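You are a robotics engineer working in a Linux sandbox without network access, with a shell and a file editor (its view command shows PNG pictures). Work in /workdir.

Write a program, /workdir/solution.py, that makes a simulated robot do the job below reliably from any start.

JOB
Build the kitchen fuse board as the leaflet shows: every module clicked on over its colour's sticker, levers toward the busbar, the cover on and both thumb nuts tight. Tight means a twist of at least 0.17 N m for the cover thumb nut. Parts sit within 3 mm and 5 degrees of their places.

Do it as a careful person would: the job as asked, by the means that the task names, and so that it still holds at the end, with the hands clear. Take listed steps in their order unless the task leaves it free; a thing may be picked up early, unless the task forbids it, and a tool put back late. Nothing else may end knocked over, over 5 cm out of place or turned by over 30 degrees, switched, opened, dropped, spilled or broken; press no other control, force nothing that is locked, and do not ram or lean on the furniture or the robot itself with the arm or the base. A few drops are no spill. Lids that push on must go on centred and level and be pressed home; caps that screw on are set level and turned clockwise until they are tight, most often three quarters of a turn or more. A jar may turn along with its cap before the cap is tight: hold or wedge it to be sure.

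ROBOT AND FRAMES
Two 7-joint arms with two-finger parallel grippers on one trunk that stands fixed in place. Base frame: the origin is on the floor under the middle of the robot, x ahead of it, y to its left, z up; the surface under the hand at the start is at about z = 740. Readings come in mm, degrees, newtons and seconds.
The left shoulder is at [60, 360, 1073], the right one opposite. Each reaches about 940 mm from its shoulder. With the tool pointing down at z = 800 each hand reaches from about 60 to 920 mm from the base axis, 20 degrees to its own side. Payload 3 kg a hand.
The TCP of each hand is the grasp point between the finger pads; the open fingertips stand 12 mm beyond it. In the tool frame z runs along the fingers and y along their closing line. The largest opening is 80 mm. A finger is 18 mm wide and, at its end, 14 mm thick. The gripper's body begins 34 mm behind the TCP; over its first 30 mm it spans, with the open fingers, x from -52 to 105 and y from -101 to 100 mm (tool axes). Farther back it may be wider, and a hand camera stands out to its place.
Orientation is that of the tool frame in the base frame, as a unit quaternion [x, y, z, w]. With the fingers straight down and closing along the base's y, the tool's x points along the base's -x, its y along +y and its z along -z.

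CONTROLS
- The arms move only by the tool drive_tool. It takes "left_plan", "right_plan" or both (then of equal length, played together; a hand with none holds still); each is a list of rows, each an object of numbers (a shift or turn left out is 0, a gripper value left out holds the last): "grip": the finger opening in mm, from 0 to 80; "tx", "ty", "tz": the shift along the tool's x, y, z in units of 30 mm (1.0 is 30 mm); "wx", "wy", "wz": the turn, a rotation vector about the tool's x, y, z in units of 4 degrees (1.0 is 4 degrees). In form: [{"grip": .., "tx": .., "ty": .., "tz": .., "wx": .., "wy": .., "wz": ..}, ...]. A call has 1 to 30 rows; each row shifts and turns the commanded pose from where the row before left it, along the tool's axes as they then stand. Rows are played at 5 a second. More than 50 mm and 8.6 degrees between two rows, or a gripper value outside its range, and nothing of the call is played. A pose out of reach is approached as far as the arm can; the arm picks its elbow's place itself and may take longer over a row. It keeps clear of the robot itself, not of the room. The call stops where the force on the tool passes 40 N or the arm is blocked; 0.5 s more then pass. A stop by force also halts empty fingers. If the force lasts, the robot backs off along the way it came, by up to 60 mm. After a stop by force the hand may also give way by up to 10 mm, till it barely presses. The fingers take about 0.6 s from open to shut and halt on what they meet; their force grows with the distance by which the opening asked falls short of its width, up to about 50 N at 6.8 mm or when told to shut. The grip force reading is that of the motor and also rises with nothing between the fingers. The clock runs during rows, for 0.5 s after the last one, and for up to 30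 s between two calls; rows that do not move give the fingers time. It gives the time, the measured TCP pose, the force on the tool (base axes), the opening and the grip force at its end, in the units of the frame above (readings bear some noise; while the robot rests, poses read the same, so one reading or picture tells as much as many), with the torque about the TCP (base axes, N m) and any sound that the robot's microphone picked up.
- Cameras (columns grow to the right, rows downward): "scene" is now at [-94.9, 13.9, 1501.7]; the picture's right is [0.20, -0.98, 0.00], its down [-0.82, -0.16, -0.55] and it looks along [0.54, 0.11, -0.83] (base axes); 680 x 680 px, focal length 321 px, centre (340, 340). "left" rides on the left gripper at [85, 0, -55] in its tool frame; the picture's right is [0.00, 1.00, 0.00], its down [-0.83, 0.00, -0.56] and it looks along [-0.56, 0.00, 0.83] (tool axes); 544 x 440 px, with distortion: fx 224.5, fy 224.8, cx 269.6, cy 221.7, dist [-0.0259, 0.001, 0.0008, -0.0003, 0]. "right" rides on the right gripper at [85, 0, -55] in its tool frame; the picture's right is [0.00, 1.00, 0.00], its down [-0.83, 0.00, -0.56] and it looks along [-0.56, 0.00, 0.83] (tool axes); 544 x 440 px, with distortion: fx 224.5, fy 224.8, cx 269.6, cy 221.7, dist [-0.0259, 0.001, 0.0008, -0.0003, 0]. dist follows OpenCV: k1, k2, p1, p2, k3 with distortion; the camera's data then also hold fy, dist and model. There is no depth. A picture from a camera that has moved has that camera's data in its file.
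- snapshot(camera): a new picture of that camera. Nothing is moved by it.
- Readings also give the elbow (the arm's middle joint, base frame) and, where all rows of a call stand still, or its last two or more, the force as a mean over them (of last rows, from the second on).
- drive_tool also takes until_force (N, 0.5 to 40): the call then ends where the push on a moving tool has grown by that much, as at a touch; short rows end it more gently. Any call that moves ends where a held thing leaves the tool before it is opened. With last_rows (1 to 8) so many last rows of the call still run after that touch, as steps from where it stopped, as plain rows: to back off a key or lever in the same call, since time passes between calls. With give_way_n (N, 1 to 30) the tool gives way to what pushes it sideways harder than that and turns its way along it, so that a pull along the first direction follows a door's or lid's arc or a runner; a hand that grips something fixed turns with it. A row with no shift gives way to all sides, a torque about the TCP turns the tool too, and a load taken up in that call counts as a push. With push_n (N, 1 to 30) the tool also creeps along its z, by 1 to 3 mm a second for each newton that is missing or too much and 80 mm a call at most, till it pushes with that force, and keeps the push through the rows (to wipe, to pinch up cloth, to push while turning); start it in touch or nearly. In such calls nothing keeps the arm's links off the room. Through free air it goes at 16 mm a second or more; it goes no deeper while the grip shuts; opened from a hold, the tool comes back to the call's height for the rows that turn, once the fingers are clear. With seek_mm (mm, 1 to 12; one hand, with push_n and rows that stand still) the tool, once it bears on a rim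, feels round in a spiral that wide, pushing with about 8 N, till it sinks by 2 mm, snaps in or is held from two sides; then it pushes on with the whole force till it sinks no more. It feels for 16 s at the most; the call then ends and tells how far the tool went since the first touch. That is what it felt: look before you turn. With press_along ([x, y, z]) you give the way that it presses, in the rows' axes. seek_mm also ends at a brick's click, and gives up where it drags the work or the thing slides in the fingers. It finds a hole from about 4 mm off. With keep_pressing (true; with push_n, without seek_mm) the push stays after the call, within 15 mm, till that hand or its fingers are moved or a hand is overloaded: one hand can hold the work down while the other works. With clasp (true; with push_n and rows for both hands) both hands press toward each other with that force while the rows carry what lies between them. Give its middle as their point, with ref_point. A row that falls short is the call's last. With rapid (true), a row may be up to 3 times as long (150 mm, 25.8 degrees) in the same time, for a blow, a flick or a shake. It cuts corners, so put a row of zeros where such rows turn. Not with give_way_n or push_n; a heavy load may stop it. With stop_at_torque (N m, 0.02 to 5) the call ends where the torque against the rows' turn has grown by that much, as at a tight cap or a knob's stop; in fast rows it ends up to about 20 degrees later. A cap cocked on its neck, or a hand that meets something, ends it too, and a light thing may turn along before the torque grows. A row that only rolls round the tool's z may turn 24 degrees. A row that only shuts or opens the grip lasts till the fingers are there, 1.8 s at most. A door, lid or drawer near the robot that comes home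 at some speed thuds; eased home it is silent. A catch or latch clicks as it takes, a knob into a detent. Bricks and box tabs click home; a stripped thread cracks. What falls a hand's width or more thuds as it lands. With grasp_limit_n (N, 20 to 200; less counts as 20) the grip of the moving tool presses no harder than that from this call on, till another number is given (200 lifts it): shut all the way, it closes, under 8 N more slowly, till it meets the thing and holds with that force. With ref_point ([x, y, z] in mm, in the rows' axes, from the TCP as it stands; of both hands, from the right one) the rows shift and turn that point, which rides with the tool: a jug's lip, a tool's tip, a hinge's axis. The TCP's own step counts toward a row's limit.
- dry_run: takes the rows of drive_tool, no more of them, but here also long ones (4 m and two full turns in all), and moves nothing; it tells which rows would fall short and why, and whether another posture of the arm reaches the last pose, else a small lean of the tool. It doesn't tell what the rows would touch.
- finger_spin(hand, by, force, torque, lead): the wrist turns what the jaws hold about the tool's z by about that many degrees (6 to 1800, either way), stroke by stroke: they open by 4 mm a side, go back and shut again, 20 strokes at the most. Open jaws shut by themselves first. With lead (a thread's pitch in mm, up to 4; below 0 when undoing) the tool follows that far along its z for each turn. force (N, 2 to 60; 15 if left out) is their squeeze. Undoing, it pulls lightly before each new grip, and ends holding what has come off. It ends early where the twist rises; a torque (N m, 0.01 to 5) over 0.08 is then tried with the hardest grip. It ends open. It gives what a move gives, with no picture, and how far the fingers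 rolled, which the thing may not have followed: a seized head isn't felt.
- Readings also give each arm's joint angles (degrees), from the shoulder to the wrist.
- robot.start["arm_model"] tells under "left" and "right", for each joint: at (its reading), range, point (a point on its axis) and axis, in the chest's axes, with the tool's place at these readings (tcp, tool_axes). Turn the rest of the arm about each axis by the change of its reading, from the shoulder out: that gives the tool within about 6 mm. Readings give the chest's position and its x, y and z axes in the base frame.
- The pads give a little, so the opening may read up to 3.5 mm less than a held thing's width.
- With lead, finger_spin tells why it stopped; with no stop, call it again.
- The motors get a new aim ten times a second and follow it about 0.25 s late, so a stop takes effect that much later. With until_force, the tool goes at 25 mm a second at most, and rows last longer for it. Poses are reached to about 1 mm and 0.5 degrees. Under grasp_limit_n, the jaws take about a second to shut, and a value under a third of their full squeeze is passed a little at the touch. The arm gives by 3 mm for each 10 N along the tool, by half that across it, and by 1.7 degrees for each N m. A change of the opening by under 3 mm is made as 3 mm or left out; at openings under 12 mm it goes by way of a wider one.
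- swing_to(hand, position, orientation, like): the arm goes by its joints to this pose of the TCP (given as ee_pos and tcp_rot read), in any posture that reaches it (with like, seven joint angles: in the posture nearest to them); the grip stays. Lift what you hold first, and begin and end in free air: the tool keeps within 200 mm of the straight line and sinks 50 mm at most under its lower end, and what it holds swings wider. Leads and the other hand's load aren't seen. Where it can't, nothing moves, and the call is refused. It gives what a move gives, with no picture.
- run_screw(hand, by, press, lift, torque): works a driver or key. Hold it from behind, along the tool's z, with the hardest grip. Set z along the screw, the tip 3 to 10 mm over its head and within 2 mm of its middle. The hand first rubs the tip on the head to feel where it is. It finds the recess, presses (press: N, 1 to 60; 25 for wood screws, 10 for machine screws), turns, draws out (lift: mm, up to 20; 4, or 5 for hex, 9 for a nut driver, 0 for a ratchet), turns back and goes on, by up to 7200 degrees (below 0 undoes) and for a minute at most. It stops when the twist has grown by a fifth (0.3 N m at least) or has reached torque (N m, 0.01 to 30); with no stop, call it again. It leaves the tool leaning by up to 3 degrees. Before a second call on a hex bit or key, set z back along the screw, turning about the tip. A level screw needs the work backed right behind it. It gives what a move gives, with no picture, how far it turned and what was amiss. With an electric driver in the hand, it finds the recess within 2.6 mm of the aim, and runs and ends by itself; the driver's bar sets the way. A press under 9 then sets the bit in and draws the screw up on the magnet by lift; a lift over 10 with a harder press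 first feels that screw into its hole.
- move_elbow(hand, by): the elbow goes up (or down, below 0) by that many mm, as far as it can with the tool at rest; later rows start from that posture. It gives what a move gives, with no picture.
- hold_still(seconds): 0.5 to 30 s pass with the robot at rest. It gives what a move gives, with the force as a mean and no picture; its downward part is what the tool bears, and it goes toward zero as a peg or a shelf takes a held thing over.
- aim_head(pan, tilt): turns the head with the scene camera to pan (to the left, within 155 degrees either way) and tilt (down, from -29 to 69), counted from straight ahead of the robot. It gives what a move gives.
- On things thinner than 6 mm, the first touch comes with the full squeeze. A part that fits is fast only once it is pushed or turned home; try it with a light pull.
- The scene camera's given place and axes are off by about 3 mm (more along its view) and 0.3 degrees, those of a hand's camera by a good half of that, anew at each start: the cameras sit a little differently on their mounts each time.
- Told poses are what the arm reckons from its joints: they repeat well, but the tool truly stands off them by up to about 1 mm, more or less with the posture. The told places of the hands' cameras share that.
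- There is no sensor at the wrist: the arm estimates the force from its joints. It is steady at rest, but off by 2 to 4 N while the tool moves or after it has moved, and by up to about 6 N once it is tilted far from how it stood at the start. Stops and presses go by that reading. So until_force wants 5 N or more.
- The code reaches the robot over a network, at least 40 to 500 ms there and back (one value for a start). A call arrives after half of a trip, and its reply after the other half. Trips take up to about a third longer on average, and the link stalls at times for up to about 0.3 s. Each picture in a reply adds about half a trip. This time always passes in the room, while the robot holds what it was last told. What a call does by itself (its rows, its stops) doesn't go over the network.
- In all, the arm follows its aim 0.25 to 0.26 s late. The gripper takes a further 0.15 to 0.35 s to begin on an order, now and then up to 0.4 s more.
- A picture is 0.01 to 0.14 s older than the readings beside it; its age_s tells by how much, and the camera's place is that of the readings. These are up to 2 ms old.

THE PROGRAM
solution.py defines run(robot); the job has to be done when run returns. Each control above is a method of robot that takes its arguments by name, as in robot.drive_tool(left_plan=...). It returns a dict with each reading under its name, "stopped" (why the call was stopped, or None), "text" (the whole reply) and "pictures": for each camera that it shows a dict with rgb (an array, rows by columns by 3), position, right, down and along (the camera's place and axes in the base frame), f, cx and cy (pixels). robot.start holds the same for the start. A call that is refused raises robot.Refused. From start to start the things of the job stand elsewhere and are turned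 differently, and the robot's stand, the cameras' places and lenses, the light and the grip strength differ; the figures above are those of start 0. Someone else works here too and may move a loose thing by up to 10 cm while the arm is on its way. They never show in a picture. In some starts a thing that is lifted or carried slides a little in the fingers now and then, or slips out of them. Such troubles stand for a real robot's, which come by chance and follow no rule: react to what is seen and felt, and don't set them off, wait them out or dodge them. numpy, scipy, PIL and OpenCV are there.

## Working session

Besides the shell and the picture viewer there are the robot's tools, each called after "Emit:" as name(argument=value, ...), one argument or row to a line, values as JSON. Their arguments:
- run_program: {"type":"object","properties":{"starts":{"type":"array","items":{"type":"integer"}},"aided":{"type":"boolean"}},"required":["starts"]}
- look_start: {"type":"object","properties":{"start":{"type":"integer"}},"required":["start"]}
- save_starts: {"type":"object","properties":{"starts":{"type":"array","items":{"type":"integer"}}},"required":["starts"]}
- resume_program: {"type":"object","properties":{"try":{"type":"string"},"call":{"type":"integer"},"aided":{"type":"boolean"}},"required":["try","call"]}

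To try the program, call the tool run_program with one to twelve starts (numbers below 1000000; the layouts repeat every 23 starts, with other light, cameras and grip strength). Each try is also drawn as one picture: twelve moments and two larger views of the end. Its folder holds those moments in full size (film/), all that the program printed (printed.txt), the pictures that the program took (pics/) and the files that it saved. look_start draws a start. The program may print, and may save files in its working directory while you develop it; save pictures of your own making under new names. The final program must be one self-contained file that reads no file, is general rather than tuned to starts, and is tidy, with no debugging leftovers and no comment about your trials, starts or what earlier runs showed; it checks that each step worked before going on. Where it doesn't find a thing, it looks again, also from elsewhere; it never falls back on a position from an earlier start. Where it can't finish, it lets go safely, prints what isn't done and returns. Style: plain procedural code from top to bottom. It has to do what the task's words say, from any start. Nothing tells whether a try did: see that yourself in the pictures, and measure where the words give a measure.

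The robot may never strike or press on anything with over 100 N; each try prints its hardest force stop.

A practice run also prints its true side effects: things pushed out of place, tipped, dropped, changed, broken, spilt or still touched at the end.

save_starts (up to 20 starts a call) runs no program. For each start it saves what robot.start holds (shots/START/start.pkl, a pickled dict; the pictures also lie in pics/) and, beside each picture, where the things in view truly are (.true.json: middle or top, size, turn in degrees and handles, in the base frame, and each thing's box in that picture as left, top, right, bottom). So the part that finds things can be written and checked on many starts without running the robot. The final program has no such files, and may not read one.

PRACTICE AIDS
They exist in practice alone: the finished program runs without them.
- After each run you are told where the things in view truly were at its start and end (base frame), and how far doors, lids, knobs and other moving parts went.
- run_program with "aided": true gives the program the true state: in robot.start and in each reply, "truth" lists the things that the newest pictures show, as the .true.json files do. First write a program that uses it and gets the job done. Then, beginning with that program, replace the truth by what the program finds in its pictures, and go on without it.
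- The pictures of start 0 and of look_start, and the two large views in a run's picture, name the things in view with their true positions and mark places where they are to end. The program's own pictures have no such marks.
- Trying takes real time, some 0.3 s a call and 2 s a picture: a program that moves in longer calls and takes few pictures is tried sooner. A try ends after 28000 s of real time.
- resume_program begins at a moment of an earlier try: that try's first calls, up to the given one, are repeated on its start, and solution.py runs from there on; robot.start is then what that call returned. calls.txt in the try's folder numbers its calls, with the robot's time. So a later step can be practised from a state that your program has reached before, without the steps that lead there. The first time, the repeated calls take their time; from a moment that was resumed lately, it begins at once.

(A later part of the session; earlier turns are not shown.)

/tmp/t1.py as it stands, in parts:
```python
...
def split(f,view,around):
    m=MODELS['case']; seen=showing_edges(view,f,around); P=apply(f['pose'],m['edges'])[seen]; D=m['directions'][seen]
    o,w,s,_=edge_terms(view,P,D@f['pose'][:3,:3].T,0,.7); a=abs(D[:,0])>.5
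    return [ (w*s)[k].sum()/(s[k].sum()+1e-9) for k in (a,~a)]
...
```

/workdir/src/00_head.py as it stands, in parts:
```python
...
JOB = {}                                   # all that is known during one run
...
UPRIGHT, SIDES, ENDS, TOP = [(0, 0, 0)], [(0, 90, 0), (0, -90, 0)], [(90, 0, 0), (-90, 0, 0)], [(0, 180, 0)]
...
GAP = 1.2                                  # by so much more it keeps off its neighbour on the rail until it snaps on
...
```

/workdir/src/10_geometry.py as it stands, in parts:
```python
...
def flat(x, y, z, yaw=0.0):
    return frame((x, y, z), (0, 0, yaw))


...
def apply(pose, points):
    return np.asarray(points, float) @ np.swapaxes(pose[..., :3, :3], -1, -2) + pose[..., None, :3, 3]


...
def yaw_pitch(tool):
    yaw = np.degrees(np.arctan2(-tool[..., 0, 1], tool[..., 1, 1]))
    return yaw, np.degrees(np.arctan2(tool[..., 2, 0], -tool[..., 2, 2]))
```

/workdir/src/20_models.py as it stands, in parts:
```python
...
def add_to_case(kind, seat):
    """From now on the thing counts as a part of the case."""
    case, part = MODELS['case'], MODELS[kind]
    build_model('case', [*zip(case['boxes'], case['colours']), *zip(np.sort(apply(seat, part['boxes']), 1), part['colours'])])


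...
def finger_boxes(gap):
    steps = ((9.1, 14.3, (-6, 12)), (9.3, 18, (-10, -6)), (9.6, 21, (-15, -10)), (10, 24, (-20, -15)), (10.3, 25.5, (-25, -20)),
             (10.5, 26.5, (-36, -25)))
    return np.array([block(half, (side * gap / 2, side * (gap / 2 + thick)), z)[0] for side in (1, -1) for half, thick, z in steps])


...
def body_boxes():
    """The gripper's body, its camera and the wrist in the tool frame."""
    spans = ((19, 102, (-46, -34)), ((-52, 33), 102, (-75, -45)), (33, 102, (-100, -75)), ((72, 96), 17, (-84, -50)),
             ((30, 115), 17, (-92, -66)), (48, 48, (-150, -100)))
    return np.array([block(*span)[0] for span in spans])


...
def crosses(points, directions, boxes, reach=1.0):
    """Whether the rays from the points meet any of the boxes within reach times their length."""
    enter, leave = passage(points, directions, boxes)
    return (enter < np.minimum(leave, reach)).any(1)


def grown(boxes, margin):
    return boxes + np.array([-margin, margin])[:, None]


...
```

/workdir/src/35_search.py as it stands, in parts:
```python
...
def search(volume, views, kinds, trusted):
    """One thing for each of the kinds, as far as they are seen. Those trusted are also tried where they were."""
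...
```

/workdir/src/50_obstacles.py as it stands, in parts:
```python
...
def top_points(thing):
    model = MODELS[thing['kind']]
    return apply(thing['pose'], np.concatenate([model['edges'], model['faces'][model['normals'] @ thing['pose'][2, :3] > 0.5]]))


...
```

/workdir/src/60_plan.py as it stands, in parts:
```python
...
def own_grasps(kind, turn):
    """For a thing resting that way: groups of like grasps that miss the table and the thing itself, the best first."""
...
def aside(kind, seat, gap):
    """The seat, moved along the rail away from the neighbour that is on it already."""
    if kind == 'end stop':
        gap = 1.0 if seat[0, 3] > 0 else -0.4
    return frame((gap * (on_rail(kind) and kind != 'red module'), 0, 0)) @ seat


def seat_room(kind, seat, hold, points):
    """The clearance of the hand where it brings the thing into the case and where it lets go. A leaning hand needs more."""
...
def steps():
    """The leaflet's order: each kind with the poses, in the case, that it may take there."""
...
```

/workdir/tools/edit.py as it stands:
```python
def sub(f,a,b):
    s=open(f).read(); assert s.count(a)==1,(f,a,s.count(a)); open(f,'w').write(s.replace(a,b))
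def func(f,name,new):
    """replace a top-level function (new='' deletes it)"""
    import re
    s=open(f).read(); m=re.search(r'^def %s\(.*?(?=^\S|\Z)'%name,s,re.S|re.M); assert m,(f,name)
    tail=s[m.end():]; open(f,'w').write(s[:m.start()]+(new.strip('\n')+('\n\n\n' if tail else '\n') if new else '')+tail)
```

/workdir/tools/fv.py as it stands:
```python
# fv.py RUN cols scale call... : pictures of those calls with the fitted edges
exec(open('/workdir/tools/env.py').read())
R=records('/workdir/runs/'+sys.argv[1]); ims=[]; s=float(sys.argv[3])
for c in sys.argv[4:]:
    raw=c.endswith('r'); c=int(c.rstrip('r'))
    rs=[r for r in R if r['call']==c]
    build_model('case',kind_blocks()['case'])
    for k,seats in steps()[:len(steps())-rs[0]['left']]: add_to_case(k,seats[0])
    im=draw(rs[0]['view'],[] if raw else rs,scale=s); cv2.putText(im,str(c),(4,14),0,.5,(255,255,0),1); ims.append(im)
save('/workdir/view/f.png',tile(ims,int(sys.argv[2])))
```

```bash
cd /workdir; cat > tools/stops.py <<'E'
import glob,re,sys
for f in sorted(glob.glob('runs/'+sys.argv[1]+'/log.txt')):
    cur=None; rows=[]
    for l in open(f):
        if '===' in l:
            cur=None
            if sys.argv[2] in l and 'SEAT' in l:
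                m=re.search(r'(left|right) site \d (\[.*?\]) y(\S+) p(\S+) > y(\S+) p(\S+)',l); cur={'c':l.split()[0][1:],'g':re.sub(r'\s+',' ',m.group(2)),'p':m.group(6),'hand':m.group(1)[0],'ev':[]}; rows.append(cur)
        elif cur is not None:
            m=re.search(r'lowered (\S+) off \[(.*?)\].*F \[(.*?)\]',l)
            if m: cur['ev'].append('%s:%s(F%s)'%(m.group(1),m.group(2).split()[2],m.group(3).split()[0]))
            m=re.search(r'pressed off \[(.*?)\]',l)
            if m: cur['ev'].append('P[%s]'%' '.join(m.group(1).split()))
            if 'pop' in l: cur['ev'].append('POP')
            if 'FAILED' in l: cur['ev'].append('FAILED')
    tr={l.split()[0]:l for l in open(f.replace('log.txt','trace.txt'))}
    for r in rows:
        if r['ev']: print(f[5:16], r['c'], r['hand'], r['g'], 'p'+r['p'], ' '.join(r['ev'])[:150])
E
python tools/stops.py '03[5-8]*' 'end stop'
```

```text
035_start60 1004 l [ 8. 0. 33.5] p15 0.0:1.9(F-0.7) P[-0.2 -0.2 -1.1]
035_start60 1151 l [ 4. -0. 36.5] p0 0.0:1.9(F-2.4) POP P[-0.6 -0.2 -1.2]
035_start61 909 l [-8. 0. 33.5] p15 0.0:1.(F0.8) P[-0.5 -0.2 -1.1]
035_start61 946 l [10. 0. 36.5] p27 0.0:1.4(F-1.6) P[0.7 0.4 0.1]
035_start62 1069 l [-8. 0. 33.5] p-15 0.0:1.1(F1.3) P[0.7 0. -0.4]
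035_start62 1109 l [ 6. 0. 33.5] p7 0.0:1.4(F1.) P[0.8 -0.1 -0.7]
035_start63 1062 l [-8. 0. 33.5] p15 0.0:1.3(F0.5) P[-0.1 0. -0.9]
035_start63 1118 r [-4. 0. 36.5] p0 0.0:1.9(F0.4) P[1.3 -0.4 -1.1]
035_start64 1055 l [ 8. -0. 33.5] p-15 0.0:2.6(F-0.8) P[-0.2 0.5 -0.3]
035_start64 1088 l [-10. 0. 36.5] p27 0.0:1.7(F-0.2) P[0.5 -0.2 -1.3]
035_start65 982 r [-8. 0. 33.5] p-15 0.0:1.8(F1.8) P[0.4 0.2 -0.7]
035_start65 1027 r [10. 0. 36.5] p27 0.0:1.5(F-2.3) P[0.3 0.2 -1.4]
035_start66 911 l [-8. 0. 33.5] p15 0.0:0.8(F-1.3) P[-0.4 -0.1 -0.6]
035_start66 974 r [ 4. 0. 36.5] p0 0.0:1.6(F1.8) P[0.8 -0.3 -0.5]
035_start67 1116 l [-6. 0. 39.5] p7 0.0:1.1(F-0.3) P[-0.4 0.2 -0.7]
035_start67 1181 l [ 4. 0. 36.5] p0 0.0:1.3(F0.4) P[0.5 0. -0.3]
035_start68 885 r [ 8. 0. 33.5] p15 0.0:0.9(F1.6) P[0. -0.1 -0.3]
035_start68 922 l [ 4. 0. 36.5] p0 0.0:1.4(F-0.4) P[0.8 -0. -0.8]
035_start69 926 l [ 8. 0. 33.5] p15 0.0:1.2(F-3.5) P[-0.5 -0. -0.4]
035_start69 966 l [-6. 0. 33.5] p-7 0.0:1.6(F-2.) P[-0.1 -0.2 -1.]
035_start70 855 l [-8. 0. 33.5] p-15 0.0:0.4(F0.8) P[1. 0.4 -0.8]
035_start70 892 l [-10. 0. 36.5] p27 0.0:1.4(F-0.6) P[0.3 -0.3 -1.9]
036_start30 913 l [-8. 0. 33.5] p-15 0.0:1.7(F2.5) P[0.2 -0. -0.2]
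036_start30 974 l [ 4. 0. 36.5] p0 0.0:2.2(F0.4) P[0.5 -0.1 -0.8]
036_start31 981 l [-8. 0. 33.5] p15 0.0:1.1(F1.7) P[-0.6 -0.1 -0.7]
036_start31 1021 l [10. 0. 36.5] p27 0.0:0.7(F-0.1) P[0.5 -0. -0.7]
037_start26 1294 r [-8. 0. 33.5] p-15 0.0:0.8(F4.4) P[0.3 0.6 -0.6]
037_start26 1360 r [ 4. 0. 36.5] p0 0.0:2.2(F1.1) P[1. 0.2 -0.7]
038_start36 2455 l [-8. 0. 33.5] p-15 0.0:1.2(F-2.) P[0.9 0.3 -0.4]
038_start36 2495 l [-10. 0. 36.5] p27 0.0:1.8(F-3.1) P[0. -0.4 -1.5]
038_start37 1329 l [ 8. 0. 33.5] p15 0.0:0.8(F-1.2) P[-0.3 0.2 -0.9]
038_start37 1368 l [-8. 0. 33.5] p15 0.0:1.5(F0.1) P[0.4 0. -1.2]
038_start38 1753 r [-8. 0. 33.5] p-15 0.0:9.9(F-3.2) 0.8:8.(F-1.7) -0.8:6.8(F-4.4) POP 1.6:7.9(F-3.6) -1.6:4.1(F-0.7) 2.4:5.7(F-0.) -2.4:5.6(F-0.1) FAILED 0.0:10.4(F-0.5) 0.8:9.3(F-0.5) -0
038_start38 1977 l [-8. 0. 33.5] p15 0.0:1.4(F0.7) P[-0.6 -0.4 -1.5]
038_start38 2017 l [10. 0. 36.5] p27 0.0:0.8(F-0.5) P[0.3 0.1 -0.1]
038_start39 1069 l [ 8. 0. 33.5] p15 0.0:2.(F-4.5) P[-0.6 -0.2 -0.7]
038_start39 1180 l [ 4. -0. 36.5] p0 0.0:6.2(F0.4) POP 0.8:1.4(F-1.5) POP POP P[-0.1 -0.1 -1.4]
038_start40 1305 r [-8. 0. 33.5] p-15 0.0:8.4(F-3.6) 0.8:8.5(F-4.2) -0.8:5.5(F-4.2) POP 1.6:7.9(F-1.7) -1.6:2.9(F-2.) POP
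038_start41 1577 l [ 8. -0. 33.5] p-15 0.0:1.7(F3.8) P[0.3 0.1 -0.5]
038_start41 1615 l [-10. 0. 36.5] p27 0.0:1.2(F2.) P[0.6 -0. -1.]
038_start42 4034 r [-8. 0. 33.5] p-15 0.0:1.2(F-1.7) P[0.2 0.4 -0.7]
038_start43 1009 l [ 8. 0. 33.5] p15 0.0:1.4(F0.9) P[-0.5 -0.2 -0.4]
038_start43 1199 r [ 4. -0. 36.5] p0 POP 0.0:2.4(F-0.5) P[1.7 0.5 0.4]
038_start44 1282 l [-6. 0. 39.5] p-7 0.0:1.2(F2.5) P[0.8 0.2 -0.6]
038_start44 1354 l [ 4. 0. 36.5] p0 0.0:1.3(F0.5) P[0.9 -0.2 -0.7]
038_start45 1139 r [ 8. 0. 33.5] p15 0.0:1.(F-3.4) P[-0.1 0.1 -0.2]
038_start45 1179 l [ 4. 0. 36.5] p0 0.0:1.2(F-0.5) P[1. 0. -0.7]
038_start46 3076 l [ 8. 0. 33.5] p15 0.0:1.1(F1.5) P[-0.2 -0.2 -0.4]
038_start46 3112 l [-6. 0. 33.5] p7 0.0:1.2(F-1.3) P[0.8 0. -0.7]
038_start47 1183 l [-8. 0. 33.5] p-15 0.0:0.8(F-0.1) P[0.1 0.2 -0.5]
038_start47 1222 l [-10. 0. 36.5] p27 0.0:1.5(F-0.9) P[0.4 -0.1 -1.3]
```

```bash
cd /workdir; cat tools/env.py; cat tools/why2.py; ls runs/038_start40/state1[0-3]*
```

```text
import glob,pickle,json,time,sys
import os; os.environ['OFFLINE']='1'
exec(''.join(open(f).read() for f in sorted(glob.glob('/workdir/src/*.py'))+['/workdir/exp/dev.py']))
np.set_printoptions(precision=2, suppress=True, linewidth=200)
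for _k,_b in kind_blocks().items(): build_model(_k,_b)
M0=frame(CAMERA_AT,(0,CAMERA_LEAN,0))@frame(turn=(0,0,90)); JOB['mounts']={h:M0 for h in SIDE}
def tile(ims,cols):
    H=max(i.shape[0] for i in ims);W=max(i.shape[1] for i in ims)
    M=np.zeros(((len(ims)+cols-1)//cols*H,cols*W,3),np.uint8)
    for k,i in enumerate(ims): M[k//cols*H:k//cols*H+i.shape[0],k%cols*W:k%cols*W+i.shape[1]]=i
    return M
def save(f,im): cv2.imwrite(f,np.ascontiguousarray(im[:,:,::-1]))
def draw(view,things,others=(),size=None,scale=2,gamma=.7,pad=10):
    U=[]
    for t in things:
        P=apply(t['pose'],MODELS[t['kind']]['edges']); U.append(project(view,P[in_sight(view,P,[*things,*others])])[0])
    uv=np.concatenate(U) if U else np.zeros((0,2))
    if size and len(uv): lo=uv.min(0)-pad; hi=uv.max(0)+pad; s=size/(hi-lo).max()
    else: lo=np.zeros(2); hi=np.array([544,390.]); s=size/544 if size else scale
    im=cv2.warpAffine((255*(view['image']/255)**gamma).astype(np.uint8),np.array([[s,0,-s*lo[0]],[0,s,-s*lo[1]]]),tuple(((hi-lo)*s).astype(int)),flags=cv2.INTER_CUBIC)
    for k,u in enumerate(U):
        for q in (u-lo)*s: cv2.circle(im,(int(q[0]*16),int(q[1]*16)),10,((255,0,0),(0,255,255),(255,0,255))[k%3],-1,cv2.LINE_AA,4)
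    return im
def survey_views(folder):
    P=pickle.load(open(folder+'/survey.pkl','rb'))
    JOB['mounts']={h:M0 for h in SIDE}
    mk=lambda p:make_view(p,p['hand'],p['tcp'],p['gap'])
    C={h:np.array([calibrate(mk(p)) for p in P if p['hand']==h]) for h in SIDE}
    JOB['mounts']={h:frame(np.median(C[h],0))@M0 for h in SIDE}
    return [mk(p) for p in P],C
def truth(s):
    T={}
    for c in ['scene','left','right']:
        for t in json.load(open(f'/workdir/shots/{s%23}/pics/000_{c}.true.json'))['things']: T[(t['name'],tuple(t['centre']))]=t
    return list(T.values())
KIND={'fuse board case':'case','fuse board cover':'cover','cable entry grommet':'grommet','yellow busbar':'busbar','red isolator':'red module','yellow safety trip':'yellow module','black hob breaker':'dark module','purple oven breaker':'purple module','blue worktop breaker':'blue module','orange washer breaker':'orange module','pink fridge breaker':'pink module','green lighting breaker':'green module','blanking module':'white module','rail end stop':'end stop'}
def true_things(s,V):
    out=[]
    for t in truth(s):
        k=KIND.get(t['name'])
        if not k: continue
        m=MODELS[k]['middle']; c=[]
        for tilt in ((90,-90) if t['tilt']>45 else (0,)):
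          for dy in ((0,90,180,270) if tilt else (0,)):
            th=dict(kind=k,pose=flat(*t['centre'][:2],740.3+(m[2] if not tilt else t['size'][0]/2),t['yaw']+dy)@frame(turn=(0,tilt,0))@frame(-m))
            c.append(fit(th,V,np.array([3,3,.5,.1,.1,3.])))
        out.append(max(c,key=lambda r:r['sharpness']))
    return out
JOB["table"]=740.0; JOB["tints"]={}; JOB["failed"]=[]; JOB["leeway"]=0; JOB["things"]=[]
PAL=np.array([[60,110,50],[255,255,255],[128,128,128],[0,130,130],[255,0,0],[255,220,0],[255,128,0],[255,130,200],[140,0,200],[0,90,255],[0,255,0]])
def paint(m): return (PAL[m.argmax(-1)]*(m.max(-1,keepdims=True)/255)).astype(np.uint8)
WANT=[('case',1),('cover',1),('busbar',1),('earth bar',1),('neutral bar',1)]+[(c+' module',1) for c in ('red','yellow','purple','blue','orange','pink','green','dark','white')]+[('end stop',2),('nut',2),('grommet',3)]
def against(s,t):
    c=[(np.linalg.norm(centre_of(t)[:2]-u['centre'][:2]),u) for u in truth(s) if KIND.get(u['name'])==t['kind']]
    if not c: return 'n/a'
    d,u=min(c,key=lambda a:a[0]); yaw=np.degrees(np.arctan2(t['pose'][1,0],t['pose'][0,0]))
    return 'err %.1f'%d+(' yaw %.1f'%wrap(yaw-u['yaw']) if u['tilt']<45 else ' lying' if abs(t['pose'][2,2])<.5 else ' NOT LYING')
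_d=pickle.load(open('/workdir/shots/0/start.pkl','rb')); JOB['arms']=_d['arm_model']; JOB['chest']=frame(_d['chest position']); JOB['hand']='left'
def scene_of(f):
    s=int(f.split('start')[1]); c=f'/workdir/view/scene{s}.pkl'
    import os
    if not os.path.exists(c):
        V,C=survey_views(f)
        for h in SIDE: balance(h,V)
        vol=colour_volume(V,*AREA); out=table_outline(vol)
        JOB['over table']=out; JOB['things']=[]; found=search(vol,V,[k for k,n in WANT for _ in range(n)],[])
        for i,t in enumerate(found): t['number']=i
        pickle.dump({'things':found,'over table':out,'strangers':strangers(V,found,out)},open(c,'wb'))
    JOB.update(pickle.load(open(c,'rb'))); JOB['case']=[t for t in JOB['things'] if t['kind']=='case'][0]
def map_picture(extra=()):
    im=np.zeros((*JOB['over table'].shape,3),np.uint8); im[JOB['over table']>0]=(0,60,0)
    for P,col in ((JOB['strangers'],(1,.3,.3)),(np.concatenate([top_points(t) for t in JOB['things']]),(1,1,3))):
        P=P[np.argsort(P[:,2])]; c=np.round((P[:,:2]-AREA[0])/CELL).astype(int); ok=((c>=0)&(c<np.array(im.shape[1::-1])-1)).all(1)
        for dx in (0,1):
            for dy in (0,1): im[c[ok,1]+dy*(col[2]<1),c[ok,0]+dx*(col[2]<1)]=np.clip((50+(P[ok,2:]-740)*.7)*col,0,255)
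    for x,y in extra: cv2.circle(im,(int((x-AREA[0][0])/CELL),int((y-AREA[0][1])/CELL)),3,(255,255,0),-1)
    return im[::-1].copy()
def records(folder):
    """logged fits of a run, each with its picture"""
    import re
    R=[]
    with open(folder+'/fits.pkl','rb') as f:
        while True:
            try: R.append(pickle.load(f))
            except EOFError: break
    if os.path.exists(folder+'/i%04d.png'%R[0]['call']):
        for r in R: r['view']['image']=np.ascontiguousarray(cv2.imread(folder+'/i%04d.png'%r['call'])[:,:,::-1])
        return R
    pics=[]
    for p in sorted(glob.glob(folder+'/pics/*.json')):
        j=json.load(open(p))
        if 'scene' not in p: pics.append((p,j))
    for r in R:
        p,j=min(pics,key=lambda a:np.linalg.norm(np.array(a[1]['position'])-r['view']['camera'][:3,3])+100*np.linalg.norm(np.array(a[1]['along'])-r['view']['camera'][:3,2]))
        j=dict(j,rgb=cv2.imread(p[:-5]+'.png')[:,:,::-1]); r['view']['image']=make_view(j,'left',[0,0,0],0)['image']; r['pic']=p
    return R
def closeups(folder,kind):
    D=pickle.load(open(folder+'/close.pkl','rb')); out=[]
    for s in D['shots']:
        if s['thing']['kind']==kind:
            s['view']['image']=cv2.imdecode(s['view']['image'],1); s['others']=[t for t in D['things'] if t['number']!=s['thing']['number']]; s['run']=folder; out.append(s)
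    return out
# why2.py STATEFILE [kind]
exec(open('/workdir/tools/env.py').read())
JOB.update(pickle.load(open(sys.argv[1],'rb')))
done = steps()[:len(steps()) - len(JOB['to do'])]
for kind, seats in done: add_to_case(kind, seats[0])
kind,seats=JOB['to do'][0]
if len(sys.argv)>2: kind=sys.argv[2]; seats=dict(steps())[kind]
for th in [t for t in JOB['things'] if t['kind']==kind]:
    pts=obstacles(others_than(th)); print(kind,centre_of(th),turn_of(th),[(t['kind'],centre_of(t)[:2].round()) for t in nearby(centre_of(th),others_than(th),90)])
    for g in own_grasps(kind,turn_of(th)):
        h=best_of(g,lambda h:takeable(th,h,pts)); t=th['pose']@g[0]['grasp']
        s='site %d n%d y%d p%d'%(g[0]['site'],len(g),*np.round(yaw_pitch(t)))
        st=min(stretch(x,th['pose']@h_['grasp']) for x in SIDE for h_ in g)
        if not h: print(' ',s,'stretch %.0f'%st,'' if st>STRETCH else ('no room: body',clearance(t,body_boxes(),pts),'strangers',clearance(t,body_boxes(),JOB['strangers']),'fingers',clearance(t,finger_boxes(g[0]['width']+6),pts))); continue
        t=th['pose']@h['grasp']; print(' ',s,'stretch %.0f'%st,'gap',h['gap'],'reach',[(round(reach(x,t[None],pts)[0]),round(inverse(x,t[None])[1][0]),round(arm_clearance(x,inverse(x,t[None])[0][0],pts))) for x in SIDE], 'seat',[seat_room(kind,s_,h,pts) for s_ in seats] if turn_of(th) in UPRIGHT else '')
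    save('view/a.png',cv2.resize(map_picture([centre_of(th)[:2]]),None,fx=2,fy=2,interpolation=0))
t0=time.time(); c=next_move(kind,seats); log_choice(kind,c); print(time.time()-t0)
runs/038_start40/state1081.pkl
runs/038_start40/state1122.pkl
runs/038_start40/state1186.pkl
runs/038_start40/state1205.pkl
runs/038_start40/state1397.pkl
```

```bash
cd /workdir; export OMP_NUM_THREADS=1; cat > tools/stoproom.py <<'E'
exec(open('/workdir/tools/env.py').read())
S=steps()
for kind,seats in S[:15]: add_to_case(kind,seats[0])
JOB['case']={'kind':'case','pose':flat(500,0,740,0)}
pts=top_points(JOB['case'])
def fine(tool,boxes):
    local=apply(np.linalg.inv(tool),pts)
    for m in np.arange(0,8,0.25):
        if crosses(local,-tool[2,:3],grown(boxes,m),1000).any(): return m
    return 8
for kind,seats in S[15:17]:
    seat=seats[0]; print('seat',seat[:3,3])
    for g in own_grasps(kind,UPRIGHT[0]):
        if g[0]['site']: continue
        out=[]
        for h in g:
            r=seat_room(kind,seat,h,pts)
            if r:
                t=JOB['case']['pose']@aside(kind,seat,GAP)@h['grasp']
                out.append((h['worth']+1.2*min(r,2.5),'%s w%.1f r%.1f f%.2f b%.2f'%(h['grasp'][[0,2],3],h['worth'],r,fine(t,finger_boxes(48)),fine(t,body_boxes()))))
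        if out: print(np.round(yaw_pitch(g[0]['grasp'])),' | '.join(s for _,s in sorted(out,reverse=True)[:4]))
E
python tools/stoproom.py
```

```text
seat [-104.    0.    6.]
[-0. -0.] [-6.  41.5] w4.7 r0.6 f1.75 b2.00 | [-6.  43.5] w3.5 r1.5 f1.75 b4.00 | [-4.  43.5] w4.5 r0.6 f1.00 b4.00 | [-8.  41.5] w3.5 r0.6 f3.00 b2.00
[-0. -7.] [-6.  39.5] w5.4 r0.6 f1.50 b1.75 | [-6.  41.5] w4.4 r0.6 f1.50 b3.75 | [-8.  41.5] w3.1 r1.5 f3.00 b4.00 | [-8.  39.5] w4.1 r0.6 f2.50 b2.00
[ -0. -15.] [-8.  33.5] w5.7 r1.5 f1.75 b4.25 | [-8.  36.5] w4.8 r1.5 f1.75 b5.25 | [-8.  39.5] w3.9 r1.5 f1.75 b5.25 | [-8.  41.5] w3.0 r1.5 f1.75 b7.25
[ -0. -27.] [-10.   33.5] w3.2 r1.5 f1.75 b8.00 | [-10.   36.5] w2.9 r1.5 f1.75 b8.00 | [-10.   39.5] w1.8 r1.5 f1.75 b8.00
[180.  -0.] [-6.  41.5] w4.7 r0.6 f1.75 b2.00 | [-6.  43.5] w3.5 r1.5 f1.75 b4.00 | [-4.  43.5] w4.5 r0.6 f1.00 b4.00 | [-8.  41.5] w3.5 r0.6 f3.00 b2.00
[180.   7.] [-6.  39.5] w5.4 r0.6 f1.50 b1.75 | [-6.  41.5] w4.4 r0.6 f1.50 b3.75 | [-8.  41.5] w3.1 r1.5 f3.00 b4.00 | [-8.  39.5] w4.1 r0.6 f2.50 b2.00
[180.  15.] [-8.  33.5] w5.7 r1.5 f1.75 b4.25 | [-8.  36.5] w4.8 r1.5 f1.75 b5.25 | [-8.  39.5] w3.9 r1.5 f1.75 b5.25 | [-8.  41.5] w3.0 r1.5 f1.75 b7.25
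[180.  27.] [-10.   33.5] w3.2 r1.5 f1.75 b8.00 | [-10.   36.5] w2.9 r1.5 f1.75 b8.00 | [-10.   39.5] w1.8 r1.5 f1.75 b8.00
seat [104.   0.   6.]
[-0. -0.] [ 4.  36.5] w8.7 r0.6 f1.00 b4.75 | [ 6.  33.5] w7.9 r0.6 f2.00 b1.75 | [ 6.  36.5] w7.3 r0.6 f2.00 b4.75 | [ 4.  39.5] w7.0 r0.6 f1.25 b7.75
[-0.  7.] [ 6.  33.5] w7.5 r0.6 f2.00 b2.50 | [ 6.  36.5] w7.0 r0.6 f2.00 b5.25 | [ 8.  33.5] w5.9 r0.6 f1.00 b2.75 | [ 6.  41.5] w4.4 r1.5 f2.00 b8.00
[-0. -7.] [ 6.  39.5] w5.6 r0.6 f1.50 b3.75 | [ 6.  41.5] w4.6 r0.6 f1.50 b5.50 | [ 8.  39.5] w4.1 r0.6 f1.50 b3.75 | [ 6.  43.5] w3.4 r0.6 f1.50 b7.00
[-0. 15.] [ 8.  33.5] w5.7 r1.5 f2.25 b4.25 | [ 8.  36.5] w4.8 r1.5 f2.25 b7.25 | [ 8.  39.5] w3.9 r1.5 f2.25 b8.00 | [ 8.  41.5] w3.0 r1.5 f2.25 b8.00
[-0. 27.] [10.  36.5] w2.9 r1.5 f2.25 b8.00 | [10.  39.5] w1.8 r1.5 f2.25 b8.00
[180.  -0.] [ 4.  36.5] w8.7 r0.6 f1.00 b4.75 | [ 6.  33.5] w7.9 r0.6 f2.00 b1.75 | [ 6.  36.5] w7.3 r0.6 f2.00 b4.75 | [ 4.  39.5] w7.0 r0.6 f1.25 b7.75
[180.   7.] [ 6.  39.5] w5.6 r0.6 f1.50 b4.25 | [ 6.  41.5] w4.6 r0.6 f1.50 b5.75 | [ 8.  39.5] w4.1 r0.6 f1.50 b4.00 | [ 6.  43.5] w3.4 r0.6 f1.50 b7.50
[180.  -7.] [ 6.  33.5] w7.5 r0.6 f2.00 b2.50 | [ 6.  36.5] w7.0 r0.6 f2.00 b5.25 | [ 8.  33.5] w5.9 r0.6 f1.00 b2.75 | [ 6.  41.5] w4.4 r1.5 f2.00 b8.00
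[180. -15.] [ 8.  33.5] w5.7 r1.5 f2.25 b4.25 | [ 8.  36.5] w4.8 r1.5 f2.25 b7.25 | [ 8.  39.5] w3.9 r1.5 f2.25 b8.00 | [ 8.  41.5] w3.0 r1.5 f2.25 b8.00
[180. -27.] [10.  36.5] w2.9 r1.5 f2.25 b8.00 | [10.  39.5] w1.8 r1.5 f2.25 b8.00
```

```bash
cd /workdir; sed -n '/^13[3-5][0-9] /p;/^136[0-4] /p' runs/038_start40/trace.txt | cut -c1-150; python tools/fv.py 038_start40 2 1 1327 1334; grep -A0 -h "red isolator\|rail end stop" runs/038_start40/*.txt | head
```

```text
1330 drive r [-113.7    2.7   61.9] [ 93.4 -15.6] F [ 1.   1.8 -1.4] T [ -9. -12.  -1.] op 47.3  
1331 drive r [-113.2    2.7   53.8] [ 94.  -15.2] F [0.5 0.3 0.9] T [ 19. -23. -29.] op 47.3  
1332 drive r [-113.7    2.    49.3] [ 93.4 -15.3] F [-0.4  1.6 -0.5] T [  5. -16. -22.] op 47.3  
1333 drive r [-114.2    1.9   49.4] [ 93.3 -15.8] F [-1.   1.8 -0.8] T [  3. -35. -26.] op 47.3  
1335 drive r [-111.9    0.8   49.5] [ 93.4 -15.3] F [-2.4  0.8  0.9] T [ 19. -34. -18.] op 47.3  
1336 drive r [-112.2   -0.5   49. ] [ 93.8 -15.3] F [-3.4  1.1  2.1] T [ 23. -24. -28.] op 47.3  
1337 drive r [-112.1   -0.4   49. ] [ 93.5 -15.2] F [-3.5 -1.2  0.7] T [ 27. -22. -34.] op 47.3  
1338 drive r [-112.    -0.4   48.9] [ 93.4 -15.3] F [-3.7 -0.7  1.2] T [ 17. -20. -22.] op 47.3  
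1339 drive r [-111.7   -0.3   47.4] [ 93.4 -15.3] F [-3.6  0.6  0.5] T [ 11. -15. -23.] op 47.3 STOP 
1340 drive r [-112.     0.6   47.8] [ 93.5 -15. ] F [-3.9 -0.3  0.3] T [ 16. -20. -41.] op 47.3  
1341 drive r [-112.     0.7   47.5] [ 93.5 -15.3] F [-4.2 -0.4  1.6] T [ 11. -28. -36.] op 47.3 STOP 
1342 drive r [-112.     0.5   47.8] [ 93.6 -15.3] F [-6.   2.5  1. ] T [ 22. -23. -33.] op 47.3  
1343 drive r [-112.1    0.3   47.8] [ 93.6 -15.2] F [-8.3  6.   1.5] T [  8. -31. -39.] op 47.3  
1344 drive r [-111.8   -1.5   47.6] [ 93.5 -15.5] F [-7.8  7.4  2.9] T [  6. -10. -23.] op 47.3  
1345 drive r [-111.7   -1.6   47.8] [ 93.6 -15.1] F [-8.9  6.8  2.5] T [  5. -21. -43.] op 47.3  
1346 drive r [-112.    -2.5   46.7] [ 93.6 -15.5] F [-8.7  6.4  6.4] T [-11.  -7. -46.] op 47.3  
1347 drive r [-111.9   -2.6   44.5] [ 93.4 -15.5] F [-4.2  1.1  2.2] T [  7. -20. -12.] op 47.3 STOP 
1348 drive r [-111.3    1.1   47.3] [ 93.6 -15.1] F [-5.1 -2.4 -1.4] T [  6. -28. -41.] op 47.3  ['heard: pop']
1349 drive r [-111.3    1.8   47.5] [ 93.7 -15.4] F [-3.8 -2.4 -0.5] T [ 29. -18. -38.] op 47.3  ['heard: snap']
1350 drive r [-111.4    2.3   48. ] [ 93.6 -15.6] F [-2.8 -1.  -1. ] T [ 26. -23. -32.] op 47.3  
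1351 drive r [-111.2    2.3   48.3] [ 93.4 -15. ] F [-4.5  0.2  0.3] T [ 15. -29. -37.] op 47.3  
1352 drive r [-111.3    1.    46.9] [ 93.8 -15.5] F [-1.7  0.8  0.7] T [ 13. -13. -24.] op 47.3 STOP 
1353 drive r [-111.1   -0.9   47.5] [ 93.6 -15.1] F [-4.3  3.9  2.1] T [  1. -18. -25.] op 47.3  
1354 drive r [-111.2   -1.8   48. ] [ 93.6 -15. ] F [-5.1  3.8  1.5] T [  2. -32. -27.] op 47.3  
1355 drive r [-111.5   -2.6   48.6] [ 93.5 -15.7] F [-1.3  1.5  1.4] T [ 19. -31. -22.] op 47.3  
1356 drive r [-111.4   -1.6   48. ] [ 93.5 -15.5] F [-2.1  1.6  2.1] T [  3. -31. -28.] op 47.3  
1357 drive r [-111.6   -1.6   44.1] [ 93.6 -15. ] F [-0.8  0.9  3.4] T [ 15. -43. -19.] op 47.3  
1358 drive r [-112.    -0.6   41.9] [ 93.8 -14.9] F [-2.   2.7  3.3] T [ 31. -31. -16.] op 47.3 STOP 
1359 drive r [-112.5   -1.7   42. ] [ 93.7 -15.4] F [-0.6  0.9  0.9] T [  2. -32. -28.] op 52.4  
1360 drive r [-111.9   -1.9   87.1] [ 93.7 -15.4] F [-1.1 -0.3  0.6] T [ 28. -31. -11.] op 52.4  
1361 drive r [-112.3   -2.4   87.2] [ 93.7 -15.4] F [-1.1 -0.2 -0.2] T [ 28. -33. -19.] op 0.0  
1362 drive r [-75.8  12.5 110.8] [ 93.6 -15.3] F [-1.6 -0.6  0. ] T [ 24. -38.  -8.] op 0.0  ['heard: pop, pop']
1363 drive r [-75.7  11.8  93.7] [ 93.7 -15.4] F [-3.1  0.4  1.3] T [ 19. -34.  -8.] op 0.0  
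1364 drive r [-75.3  11.6  87.1] [ 93.7 -15.4] F [-0.9  0.2  3. ] T [ 15. -33. -21.] op 0.0  
```

```bash
cd /workdir; export OMP_NUM_THREADS=1; python - <<'E'
exec(open('tools/edit.py').read())
sub('src/60_plan.py',"        gap = 1.0 if seat[0, 3] > 0 else -0.4\n","        gap = 0.5 + 0.5 * gap if seat[0, 3] > 0 else -0.4 - 0.35 * gap\n")
E
python tools/stoproom.py | cut -c1-120; for f in $(grep -l SKEW runs/03[2-8]*/log.txt); do echo $f; grep -A14 SKEW $f | grep -E "SKEW|fit seen|gripped|set down|!" | sed -E 's/ +/ /g' | cut -c1-170; done 2>/dev/null | head -90
```

```text
seat [-104.    0.    6.]
[-0. -0.] [-6.  41.5] w4.7 r0.6 f2.25 b2.00 | [-6.  43.5] w3.5 r1.5 f2.25 b4.00 | [-4.  43.5] w4.5 r0.6 f1.25 b4.00 | [-
[-0. -7.] [-6.  39.5] w5.4 r0.6 f1.75 b2.00 | [-6.  41.5] w4.4 r0.6 f1.75 b4.00 | [-8.  41.5] w3.1 r1.5 f3.00 b4.25 | [-
[ -0. -15.] [-8.  33.5] w5.7 r1.5 f2.00 b4.25 | [-8.  36.5] w4.8 r1.5 f2.00 b5.75 | [-8.  39.5] w3.9 r1.5 f2.00 b5.75 | 
[ -0. -27.] [-10.   33.5] w3.2 r1.5 f1.75 b8.00 | [-10.   36.5] w2.9 r1.5 f2.25 b8.00 | [-10.   39.5] w1.8 r1.5 f2.25 b8
[180.  -0.] [-6.  41.5] w4.7 r0.6 f2.25 b2.00 | [-6.  43.5] w3.5 r1.5 f2.25 b4.00 | [-4.  43.5] w4.5 r0.6 f1.25 b4.00 | 
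[180.   7.] [-6.  39.5] w5.4 r0.6 f1.75 b2.00 | [-6.  41.5] w4.4 r0.6 f1.75 b4.00 | [-8.  41.5] w3.1 r1.5 f3.00 b4.25 | 
[180.  15.] [-8.  33.5] w5.7 r1.5 f2.00 b4.25 | [-8.  36.5] w4.8 r1.5 f2.00 b5.75 | [-8.  39.5] w3.9 r1.5 f2.00 b5.75 | 
[180.  27.] [-10.   33.5] w3.2 r1.5 f1.75 b8.00 | [-10.   36.5] w2.9 r1.5 f2.25 b8.00 | [-10.   39.5] w1.8 r1.5 f2.25 b8
seat [104.   0.   6.]
[-0. -0.] [ 6.  33.5] w7.9 r0.6 f2.00 b1.75 | [ 6.  36.5] w7.3 r0.6 f2.00 b4.75 | [ 4.  39.5] w7.0 r0.6 f1.50 b7.75 | [ 
[-0.  7.] [ 6.  33.5] w7.5 r0.6 f2.00 b2.50 | [ 6.  36.5] w7.0 r0.6 f2.00 b5.50 | [ 8.  33.5] w5.9 r0.6 f1.00 b2.75 | [ 
[-0. -7.] [ 6.  39.5] w5.6 r0.6 f1.50 b3.75 | [ 6.  41.5] w4.6 r0.6 f1.50 b5.50 | [ 8.  39.5] w4.1 r0.6 f1.50 b3.75 | [ 
[-0. 15.] [ 8.  33.5] w5.7 r1.5 f2.00 b4.50 | [ 8.  36.5] w4.8 r1.5 f2.25 b7.25 | [ 8.  39.5] w3.9 r1.5 f2.25 b8.00 | [ 
[-0. 27.] [10.  36.5] w2.9 r1.5 f2.50 b8.00 | [10.  39.5] w1.8 r1.5 f2.50 b8.00
[180.  -0.] [ 6.  33.5] w7.9 r0.6 f2.00 b1.75 | [ 6.  36.5] w7.3 r0.6 f2.00 b4.75 | [ 4.  39.5] w7.0 r0.6 f1.50 b7.75 | 
[180.   7.] [ 6.  39.5] w5.6 r0.6 f1.50 b4.25 | [ 6.  41.5] w4.6 r0.6 f1.50 b5.75 | [ 8.  39.5] w4.1 r0.6 f1.50 b4.00 | 
[180.  -7.] [ 6.  33.5] w7.5 r0.6 f2.00 b2.50 | [ 6.  36.5] w7.0 r0.6 f2.00 b5.50 | [ 8.  33.5] w5.9 r0.6 f1.00 b2.75 | 
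[180. -15.] [ 8.  33.5] w5.7 r1.5 f2.00 b4.50 | [ 8.  36.5] w4.8 r1.5 f2.25 b7.25 | [ 8.  39.5] w3.9 r1.5 f2.25 b8.00 | 
[180. -27.] [10.  36.5] w2.9 r1.5 f2.50 b8.00 | [10.  39.5] w1.8 r1.5 f2.50 b8.00
runs/035_start60/log.txt
[630 899s] === purple module SKEW [901.9 -82. 778.2] right site 0 [ 6. 0. 64.5] y157 p58 > y150 p58 slack 24 worth 10 to [ 817.5 -115. ]
[635 907s] fit seen purple module shift [-0.3 1.1 0.3] turn [ 0.1 0.1 -0.6] sharp 0.50 n 252 [0.46, 0.47, 0.46]
[637 909s] fit seen purple module shift [ 0.5 -0.3 1.2] turn [0.2 0.2 0.2] sharp 0.44 n 265 [0.38, 0.38, 0.38]
[647 919s] gripped 47.0 of 45.0 off [-0.1 0. 0.4]
runs/035_start62/log.txt
[676 918s] survey: cover [ 570 -158] up 0.49; case [569 23] up 0.32; orange module [745 58] up 0.38; pink module [ 843 -103] up 0.36; purple module [794 25] up 0.35; blue
[682 958s] fit seen dark module shift [ 0.3 0. -0.1] turn [0.2 0.6 0.3] sharp 0.72 n 296 [0.68, 0.68, 0.68]
[684 960s] fit seen dark module shift [ 0.3 0. -0.3] turn [ 0.2 0.1 -0. ] sharp 0.68 n 286 [0.66, 0.66, 0.64]
[692 968s] gripped 44.4 of 45.0 off [-0.2 -0.7 -0.3]
[693 969s] ! drive_tool ['stopped in row 3 (left hand): the held thing left the tool']
[740 1025s] survey: cover [ 570 -158] up 0.47; case [569 23] up 0.28; orange module [745 59] up 0.35; pink module [ 843 -103] up 0.34; blue module [404 -82] up 0.31; purp
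[746 1067s] fit seen dark module shift [ 0.6 0.1 -0.3] turn [ 0.2 -0. 0.4] sharp 0.71 n 232 [0.68, 0.68, 0.68]
[748 1068s] fit seen dark module shift [ 0.1 -0.1 0.1] turn [-0.1 -0.4 0.2] sharp 0.65 n 234 [0.63, 0.63, 0.62]
[754 1075s] gripped 44.4 of 45.0 off [-0.1 -0.1 0.2]
[762 1085s] set down at -0.1 over table 48.3 92.7
[768 1094s] fit seen dark module shift [-1.1 0. -0.1] turn [-0. 0. 0.1] sharp 0.63 n 287 [0.54, 0.54, 0.54]
[770 1095s] fit seen dark module shift [ 0.1 -0.1 -0.4] turn [ 0. 0. -0.2] sharp 0.60 n 293 [0.48, 0.48, 0.48]
runs/035_start64/log.txt
[855 1027s] === white module SKEW [ 866.7 -117.2 750.3] right site 0 [-10. -0. 65.] y52 p-30 > y0 p60 slack 24 worth 18 to [ 312.5 -120. ]
[859 1035s] fit seen white module shift [-1.2 -0.5 -1.1] turn [-0.1 -0. -0.2] sharp 0.71 n 192 [0.69, 0.68, 0.68]
[861 1037s] fit seen white module shift [0.9 0.9 0.5] turn [-0.1 -0. 0.1] sharp 0.62 n 179 [0.59, 0.59, 0.59]
[907 1085s] === white module SKEW [ 867. -117.5 750.1] right site 0 [-10. -0. 65.] y52 p-30 > y0 p60 slack 24 worth 16 to [ 312.5 -120. ]
[913 1113s] fit seen white module shift [-0.6 0. -1. ] turn [-0.1 -0. -0.2] sharp 0.70 n 192 [0.67, 0.68, 0.67]
[915 1114s] fit seen white module shift [0.4 0.5 0.8] turn [-0.1 0. -0.1] sharp 0.62 n 182 [0.6, 0.6, 0.6]
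runs/035_start67/log.txt
[673 961s] survey: cover [ 635 -211] up 0.52; case [620 -17] up 0.32; pink module [ 894 -176] up 0.45; purple module [ 825 -145] up 0.45; blue module [ 452 -103] up 0.40;
[702 1028s] survey: cover [ 635 -211] up 0.56; case [620 -17] up 0.33; pink module [ 894 -176] up 0.46; purple module [ 825 -145] up 0.45; blue module [ 451 -103] up 0.41
[708 1068s] fit seen dark module shift [ 0.6 -0.2 0.9] turn [ 0.1 0.1 -0. ] sharp 0.62 n 249 [0.6, 0.6, 0.59]
[710 1070s] fit seen dark module shift [ 0.2 -0.1 1. ] turn [-0.2 0. 0.1] sharp 0.58 n 238 [0.56, 0.57, 0.55]
[719 1080s] gripped 44.3 of 45.0 off [ 0.3 0.2 -0.1]
[727 1090s] set down at -0.0 over table 48.4 39.8
[733 1097s] fit seen dark module shift [ 0.2 -0.2 -0. ] turn [-0. 0. -0.1] sharp 0.61 n 280 [0.48, 0.48, 0.48]
[735 1098s] fit seen dark module shift [-0.1 -0.1 -0. ] turn [ 0. 0. -0.1] sharp 0.57 n 292 [0.39, 0.39, 0.38]
runs/036_start24/log.txt
[232 366s] survey: cover [ 557 -120] up 0.56; case [523 88] up 0.33; red module [ 341 -177] (0, -90, 0) 0.50; purple module [869 -96] up 0.47; pink module [ 760 -120] up 
[261 432s] survey: cover [ 557 -120] up 0.51; case [523 87] up 0.33; purple module [869 -96] up 0.49; red module [ 341 -177] (0, -90, 0) 0.49; pink module [ 760 -120] up 
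[267 475s] fit seen busbar shift [ 0.4 1.3 -0.4] turn [-0. -0. 0.6] sharp 0.69 n 151 [0.67, 0.67, 0.64]
[269 477s] fit seen busbar shift [ 0.1 0.4 -0.9] turn [-0. -0. -0.] sharp 0.40 n 154 [0.38, 0.37, 0.36]
[278 486s] ! drive_tool ['stopped in row 1 (left hand): the force on the tool passed its limit at 40 N (the readings are from after the stop)']
[278 486s] gripped 23.9 of 27.0 off [-1.4 0.5 -2.1]
[286 494s] set down at -4.3 over table 4.8 50.7
[292 504s] fit seen busbar shift [ 3.3 -7.8 -0.1] turn [ 0. -0. -8.] sharp 0.02 n 212 [0.0, 0.01, 0.01]
[334 558s] survey: cover [ 557 -120] up 0.61; case [523 88] up 0.31; red module [ 341 -177] (0, -90, 0) 0.49; purple module [869 -96] up 0.46; pink module [ 759 -120] up 
[363 625s] survey: cover [ 557 -120] up 0.53; case [523 88] up 0.31; red module [ 341 -177] (0, -90, 0) 0.48; purple module [869 -96] up 0.46; yellow module [ 259 -139] (
[369 666s] fit seen earth bar shift [-0.1 0.9 -0.2] turn [-0. 0. 0.1] sharp 0.52 n 188 [0.45, 0.46, 0.43]
[371 667s] fit seen earth bar shift [-0.6 -0.8 -1. ] turn [ 0. 0. -0.] sharp 0.55 n 176 [0.46, 0.46, 0.43]
[378 676s] gripped 52.8 of 54.0 off [-0.1 0.6 0. ]
[386 686s] set down at -1.3 over table 2.4 48.2
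[394 701s] fit seen busbar shift [-1.5 0.8 -2.3] turn [-0. 0. 1.] sharp 0.58 n 125 [0.56, 0.5, 0.49]
runs/036_start25/log.txt
[337 474s] survey: cover [ 579 -225] up 0.53; case [563 -28] up 0.37; yellow module [ 271 -287] (0, -90, 0) 0.42; red module [536 137] (0, -90, 0) 0.41; pink module [847 
[366 537s] survey: cover [ 578 -225] up 0.56; case [563 -28] up 0.38; yellow module [ 271 -287] (0, -90, 0) 0.46; pink module [847 -93] up 0.43; red module [536 136] (0, 
[372 579s] fit seen neutral bar shift [-0.1 0.2 -0.2] turn [-0. -0. -0.2] sharp 0.45 n 170 [0.28, 0.28, 0.28]
[374 580s] fit seen neutral bar shift [ 0.2 0.1 -0.4] turn [-0.1 -0. -0. ] sharp 0.45 n 146 [0.31, 0.32, 0.31]
[380 587s] gripped 53.0 of 54.0 off [ 0.3 -0.3 0.3]
[388 598s] set down at -0.9 over table 5.0 50.9
[394 610s] fit seen neutral bar shift [-0.4 0.2 -0.6] turn [-0. 0. 0.2] sharp 0.45 n 287 [0.35, 0.35, 0.21]
[396 611s] fit seen neutral bar shift [-1.1 -0.7 -0.9] turn [0.1 0. 0. ] sharp 0.40 n 285 [0.24, 0.24, 0.23]
[687 984s] survey: cover [ 578 -226] up 0.54; case [563 -27] up 0.38; blue module [ 391 -174] up 0.43; pink module [848 -93] up 0.42; green module [730 20] up 0.33; purpl
[716 1048s] survey: cover [ 579 -225] up 0.61; case [563 -27] up 0.37; pink module [847 -93] up 0.41; blue module [ 391 -175] up 0.41; red module [633 142] (0, -90, 0) 0.
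[722 1089s] fit seen yellow module shift [0.4 0.1 0.1] turn [-0. -0. 2.6] sharp 0.24 n 305 [0.13, 0.12, 0.12]
[724 1090s] fit seen yellow module shift [-0.7 1.4 -1. ] turn [-0.1 -0. -1.3] sharp 0.22 n 307 [0.08, 0.11, 0.08]
[732 1099s] gripped 35.6 of 35.0 off [0.3 0.1 0.2]
[734 1100s] ! swing_to ['it found no way there; nothing moved']
[742 1121s] set down at 16.3 over table 42.8 44.4
[794 1180s] survey: cover [ 579 -225] up 0.65; case [563 -27] up 0.37; blue module [ 391 -174] up 0.42; pink module [847 -93] up 0.41; red module [632 142] (0, -90, 0) 0.
[800 1221s] fit seen yellow module shift [-0.2 -0. -0. ] turn [-0. 0. -0.] sharp 0.52 n 414 [0.45, 0.45, 0.45]
[802 1223s] fit seen yellow module shift [ 0.3 0.3 -0.9] turn [-0. 0.1 -0. ] sharp 0.51 n 424 [0.45, 0.45, 0.42]
[810 1231s] gripped 44.6 of 45.0 off [ 0.4 -0.2 -0.2]
runs/036_start26/log.txt
[236 364s] survey: cover [ 570 -207] up 0.61; case [569 -16] up 0.49; red module [ 388 -269] (0, -90, 0) 0.58; yellow module [ 318 -110] (0, -90, 0) 0.53; green module [7
[280 463s] survey: cover [ 569 -207] up 0.66; case [568 -17] up 0.48; red module [ 388 -269] (0, -90, 0) 0.55; yellow module [ 318 -110] (0, -90, 0) 0.48; blue module [ 4
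[324 562s] survey: cover [ 569 -207] up 0.68; case [568 -16] up 0.49; red module [ 388 -269] (0, -90, 0) 0.56; yellow module [ 318 -110] (0, -90, 0) 0.53; blue module [ 4
[368 662s] survey: cover [ 570 -207] up 0.58; case [569 -17] up 0.47; red module [ 388 -269] (0, -90, 0) 0.56; yellow module [ 318 -110] (0, -90, 0) 0.53; purple module [
[412 762s] survey: cover [ 569 -207] up 0.64; case [568 -17] up 0.50; red module [ 388 -269] (0, -90, 0) 0.58; yellow module [ 317 -110] (0, -90, 0) 0.52; blue module [ 4
[418 804s] fit seen neutral bar shift [ 0.6 -0.9 0.6] turn [-0. 0. -0.] sharp 0.62 n 287 [0.48, 0.48, 0.43]
[420 806s] fit seen neutral bar shift [ 0.1 -0.9 1. ] turn [-0.1 0. -0.2] sharp 0.58 n 284 [0.3, 0.3, 0.18]
[429 818s] gripped 52.8 of 54.0 off [-0.1 0.1 -0.6]
[436 831s] set down at 0.5 over table 6.8 4.5
runs/036_start30/log.txt
[949 1168s] === end stop SKEW [ 886.3 -112.2 758.9] right site 0 [ 0. 0. 33.5] y161 p48 > y0 p48 slack 24 worth 19 to [ 337.5 -102.5]
[956 1186s] fit seen end stop shift [ 1.2 -0.2 -0.1] turn [ 0.1 0.1 -0.2] sharp 0.47 n 107 [0.45, 0.45, 0.45]
[958 1188s] fit seen end stop shift [ 0.4 0.4 -0.2] turn [-0. -0. -0.1] sharp 0.56 n 119 [0.5, 0.5, 0.5]
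[964 1195s] gripped 47.5 of 48.0 off [-0.1 0.3 -0.1]
[972 1206s] set down at -3.7 over table 21.8 22.7
[980 1223s] fit seen end stop shift [-5.7 0.9 0. ] turn [ 0. -0. -17.3] sharp 0.29 n 142 [0.09, 0.18, 0.25]
runs/036_start35/log.txt
[1067 1521s] survey: cover [ 570 -151] up 0.47; case [570 34] up 0.22; end stop [856 130] up 0.27; end stop [759 176] up 0.26; white module [589 145] ASKEW [-0.91, -0.01,
[1096 1574s] survey: cover [ 571 -151] up 0.46; case [570 34] up 0.24; end stop [856 130] up 0.25; end stop [760 176] up 0.23; white module [590 143] ASKEW [-0.95, 0.0, 0
```

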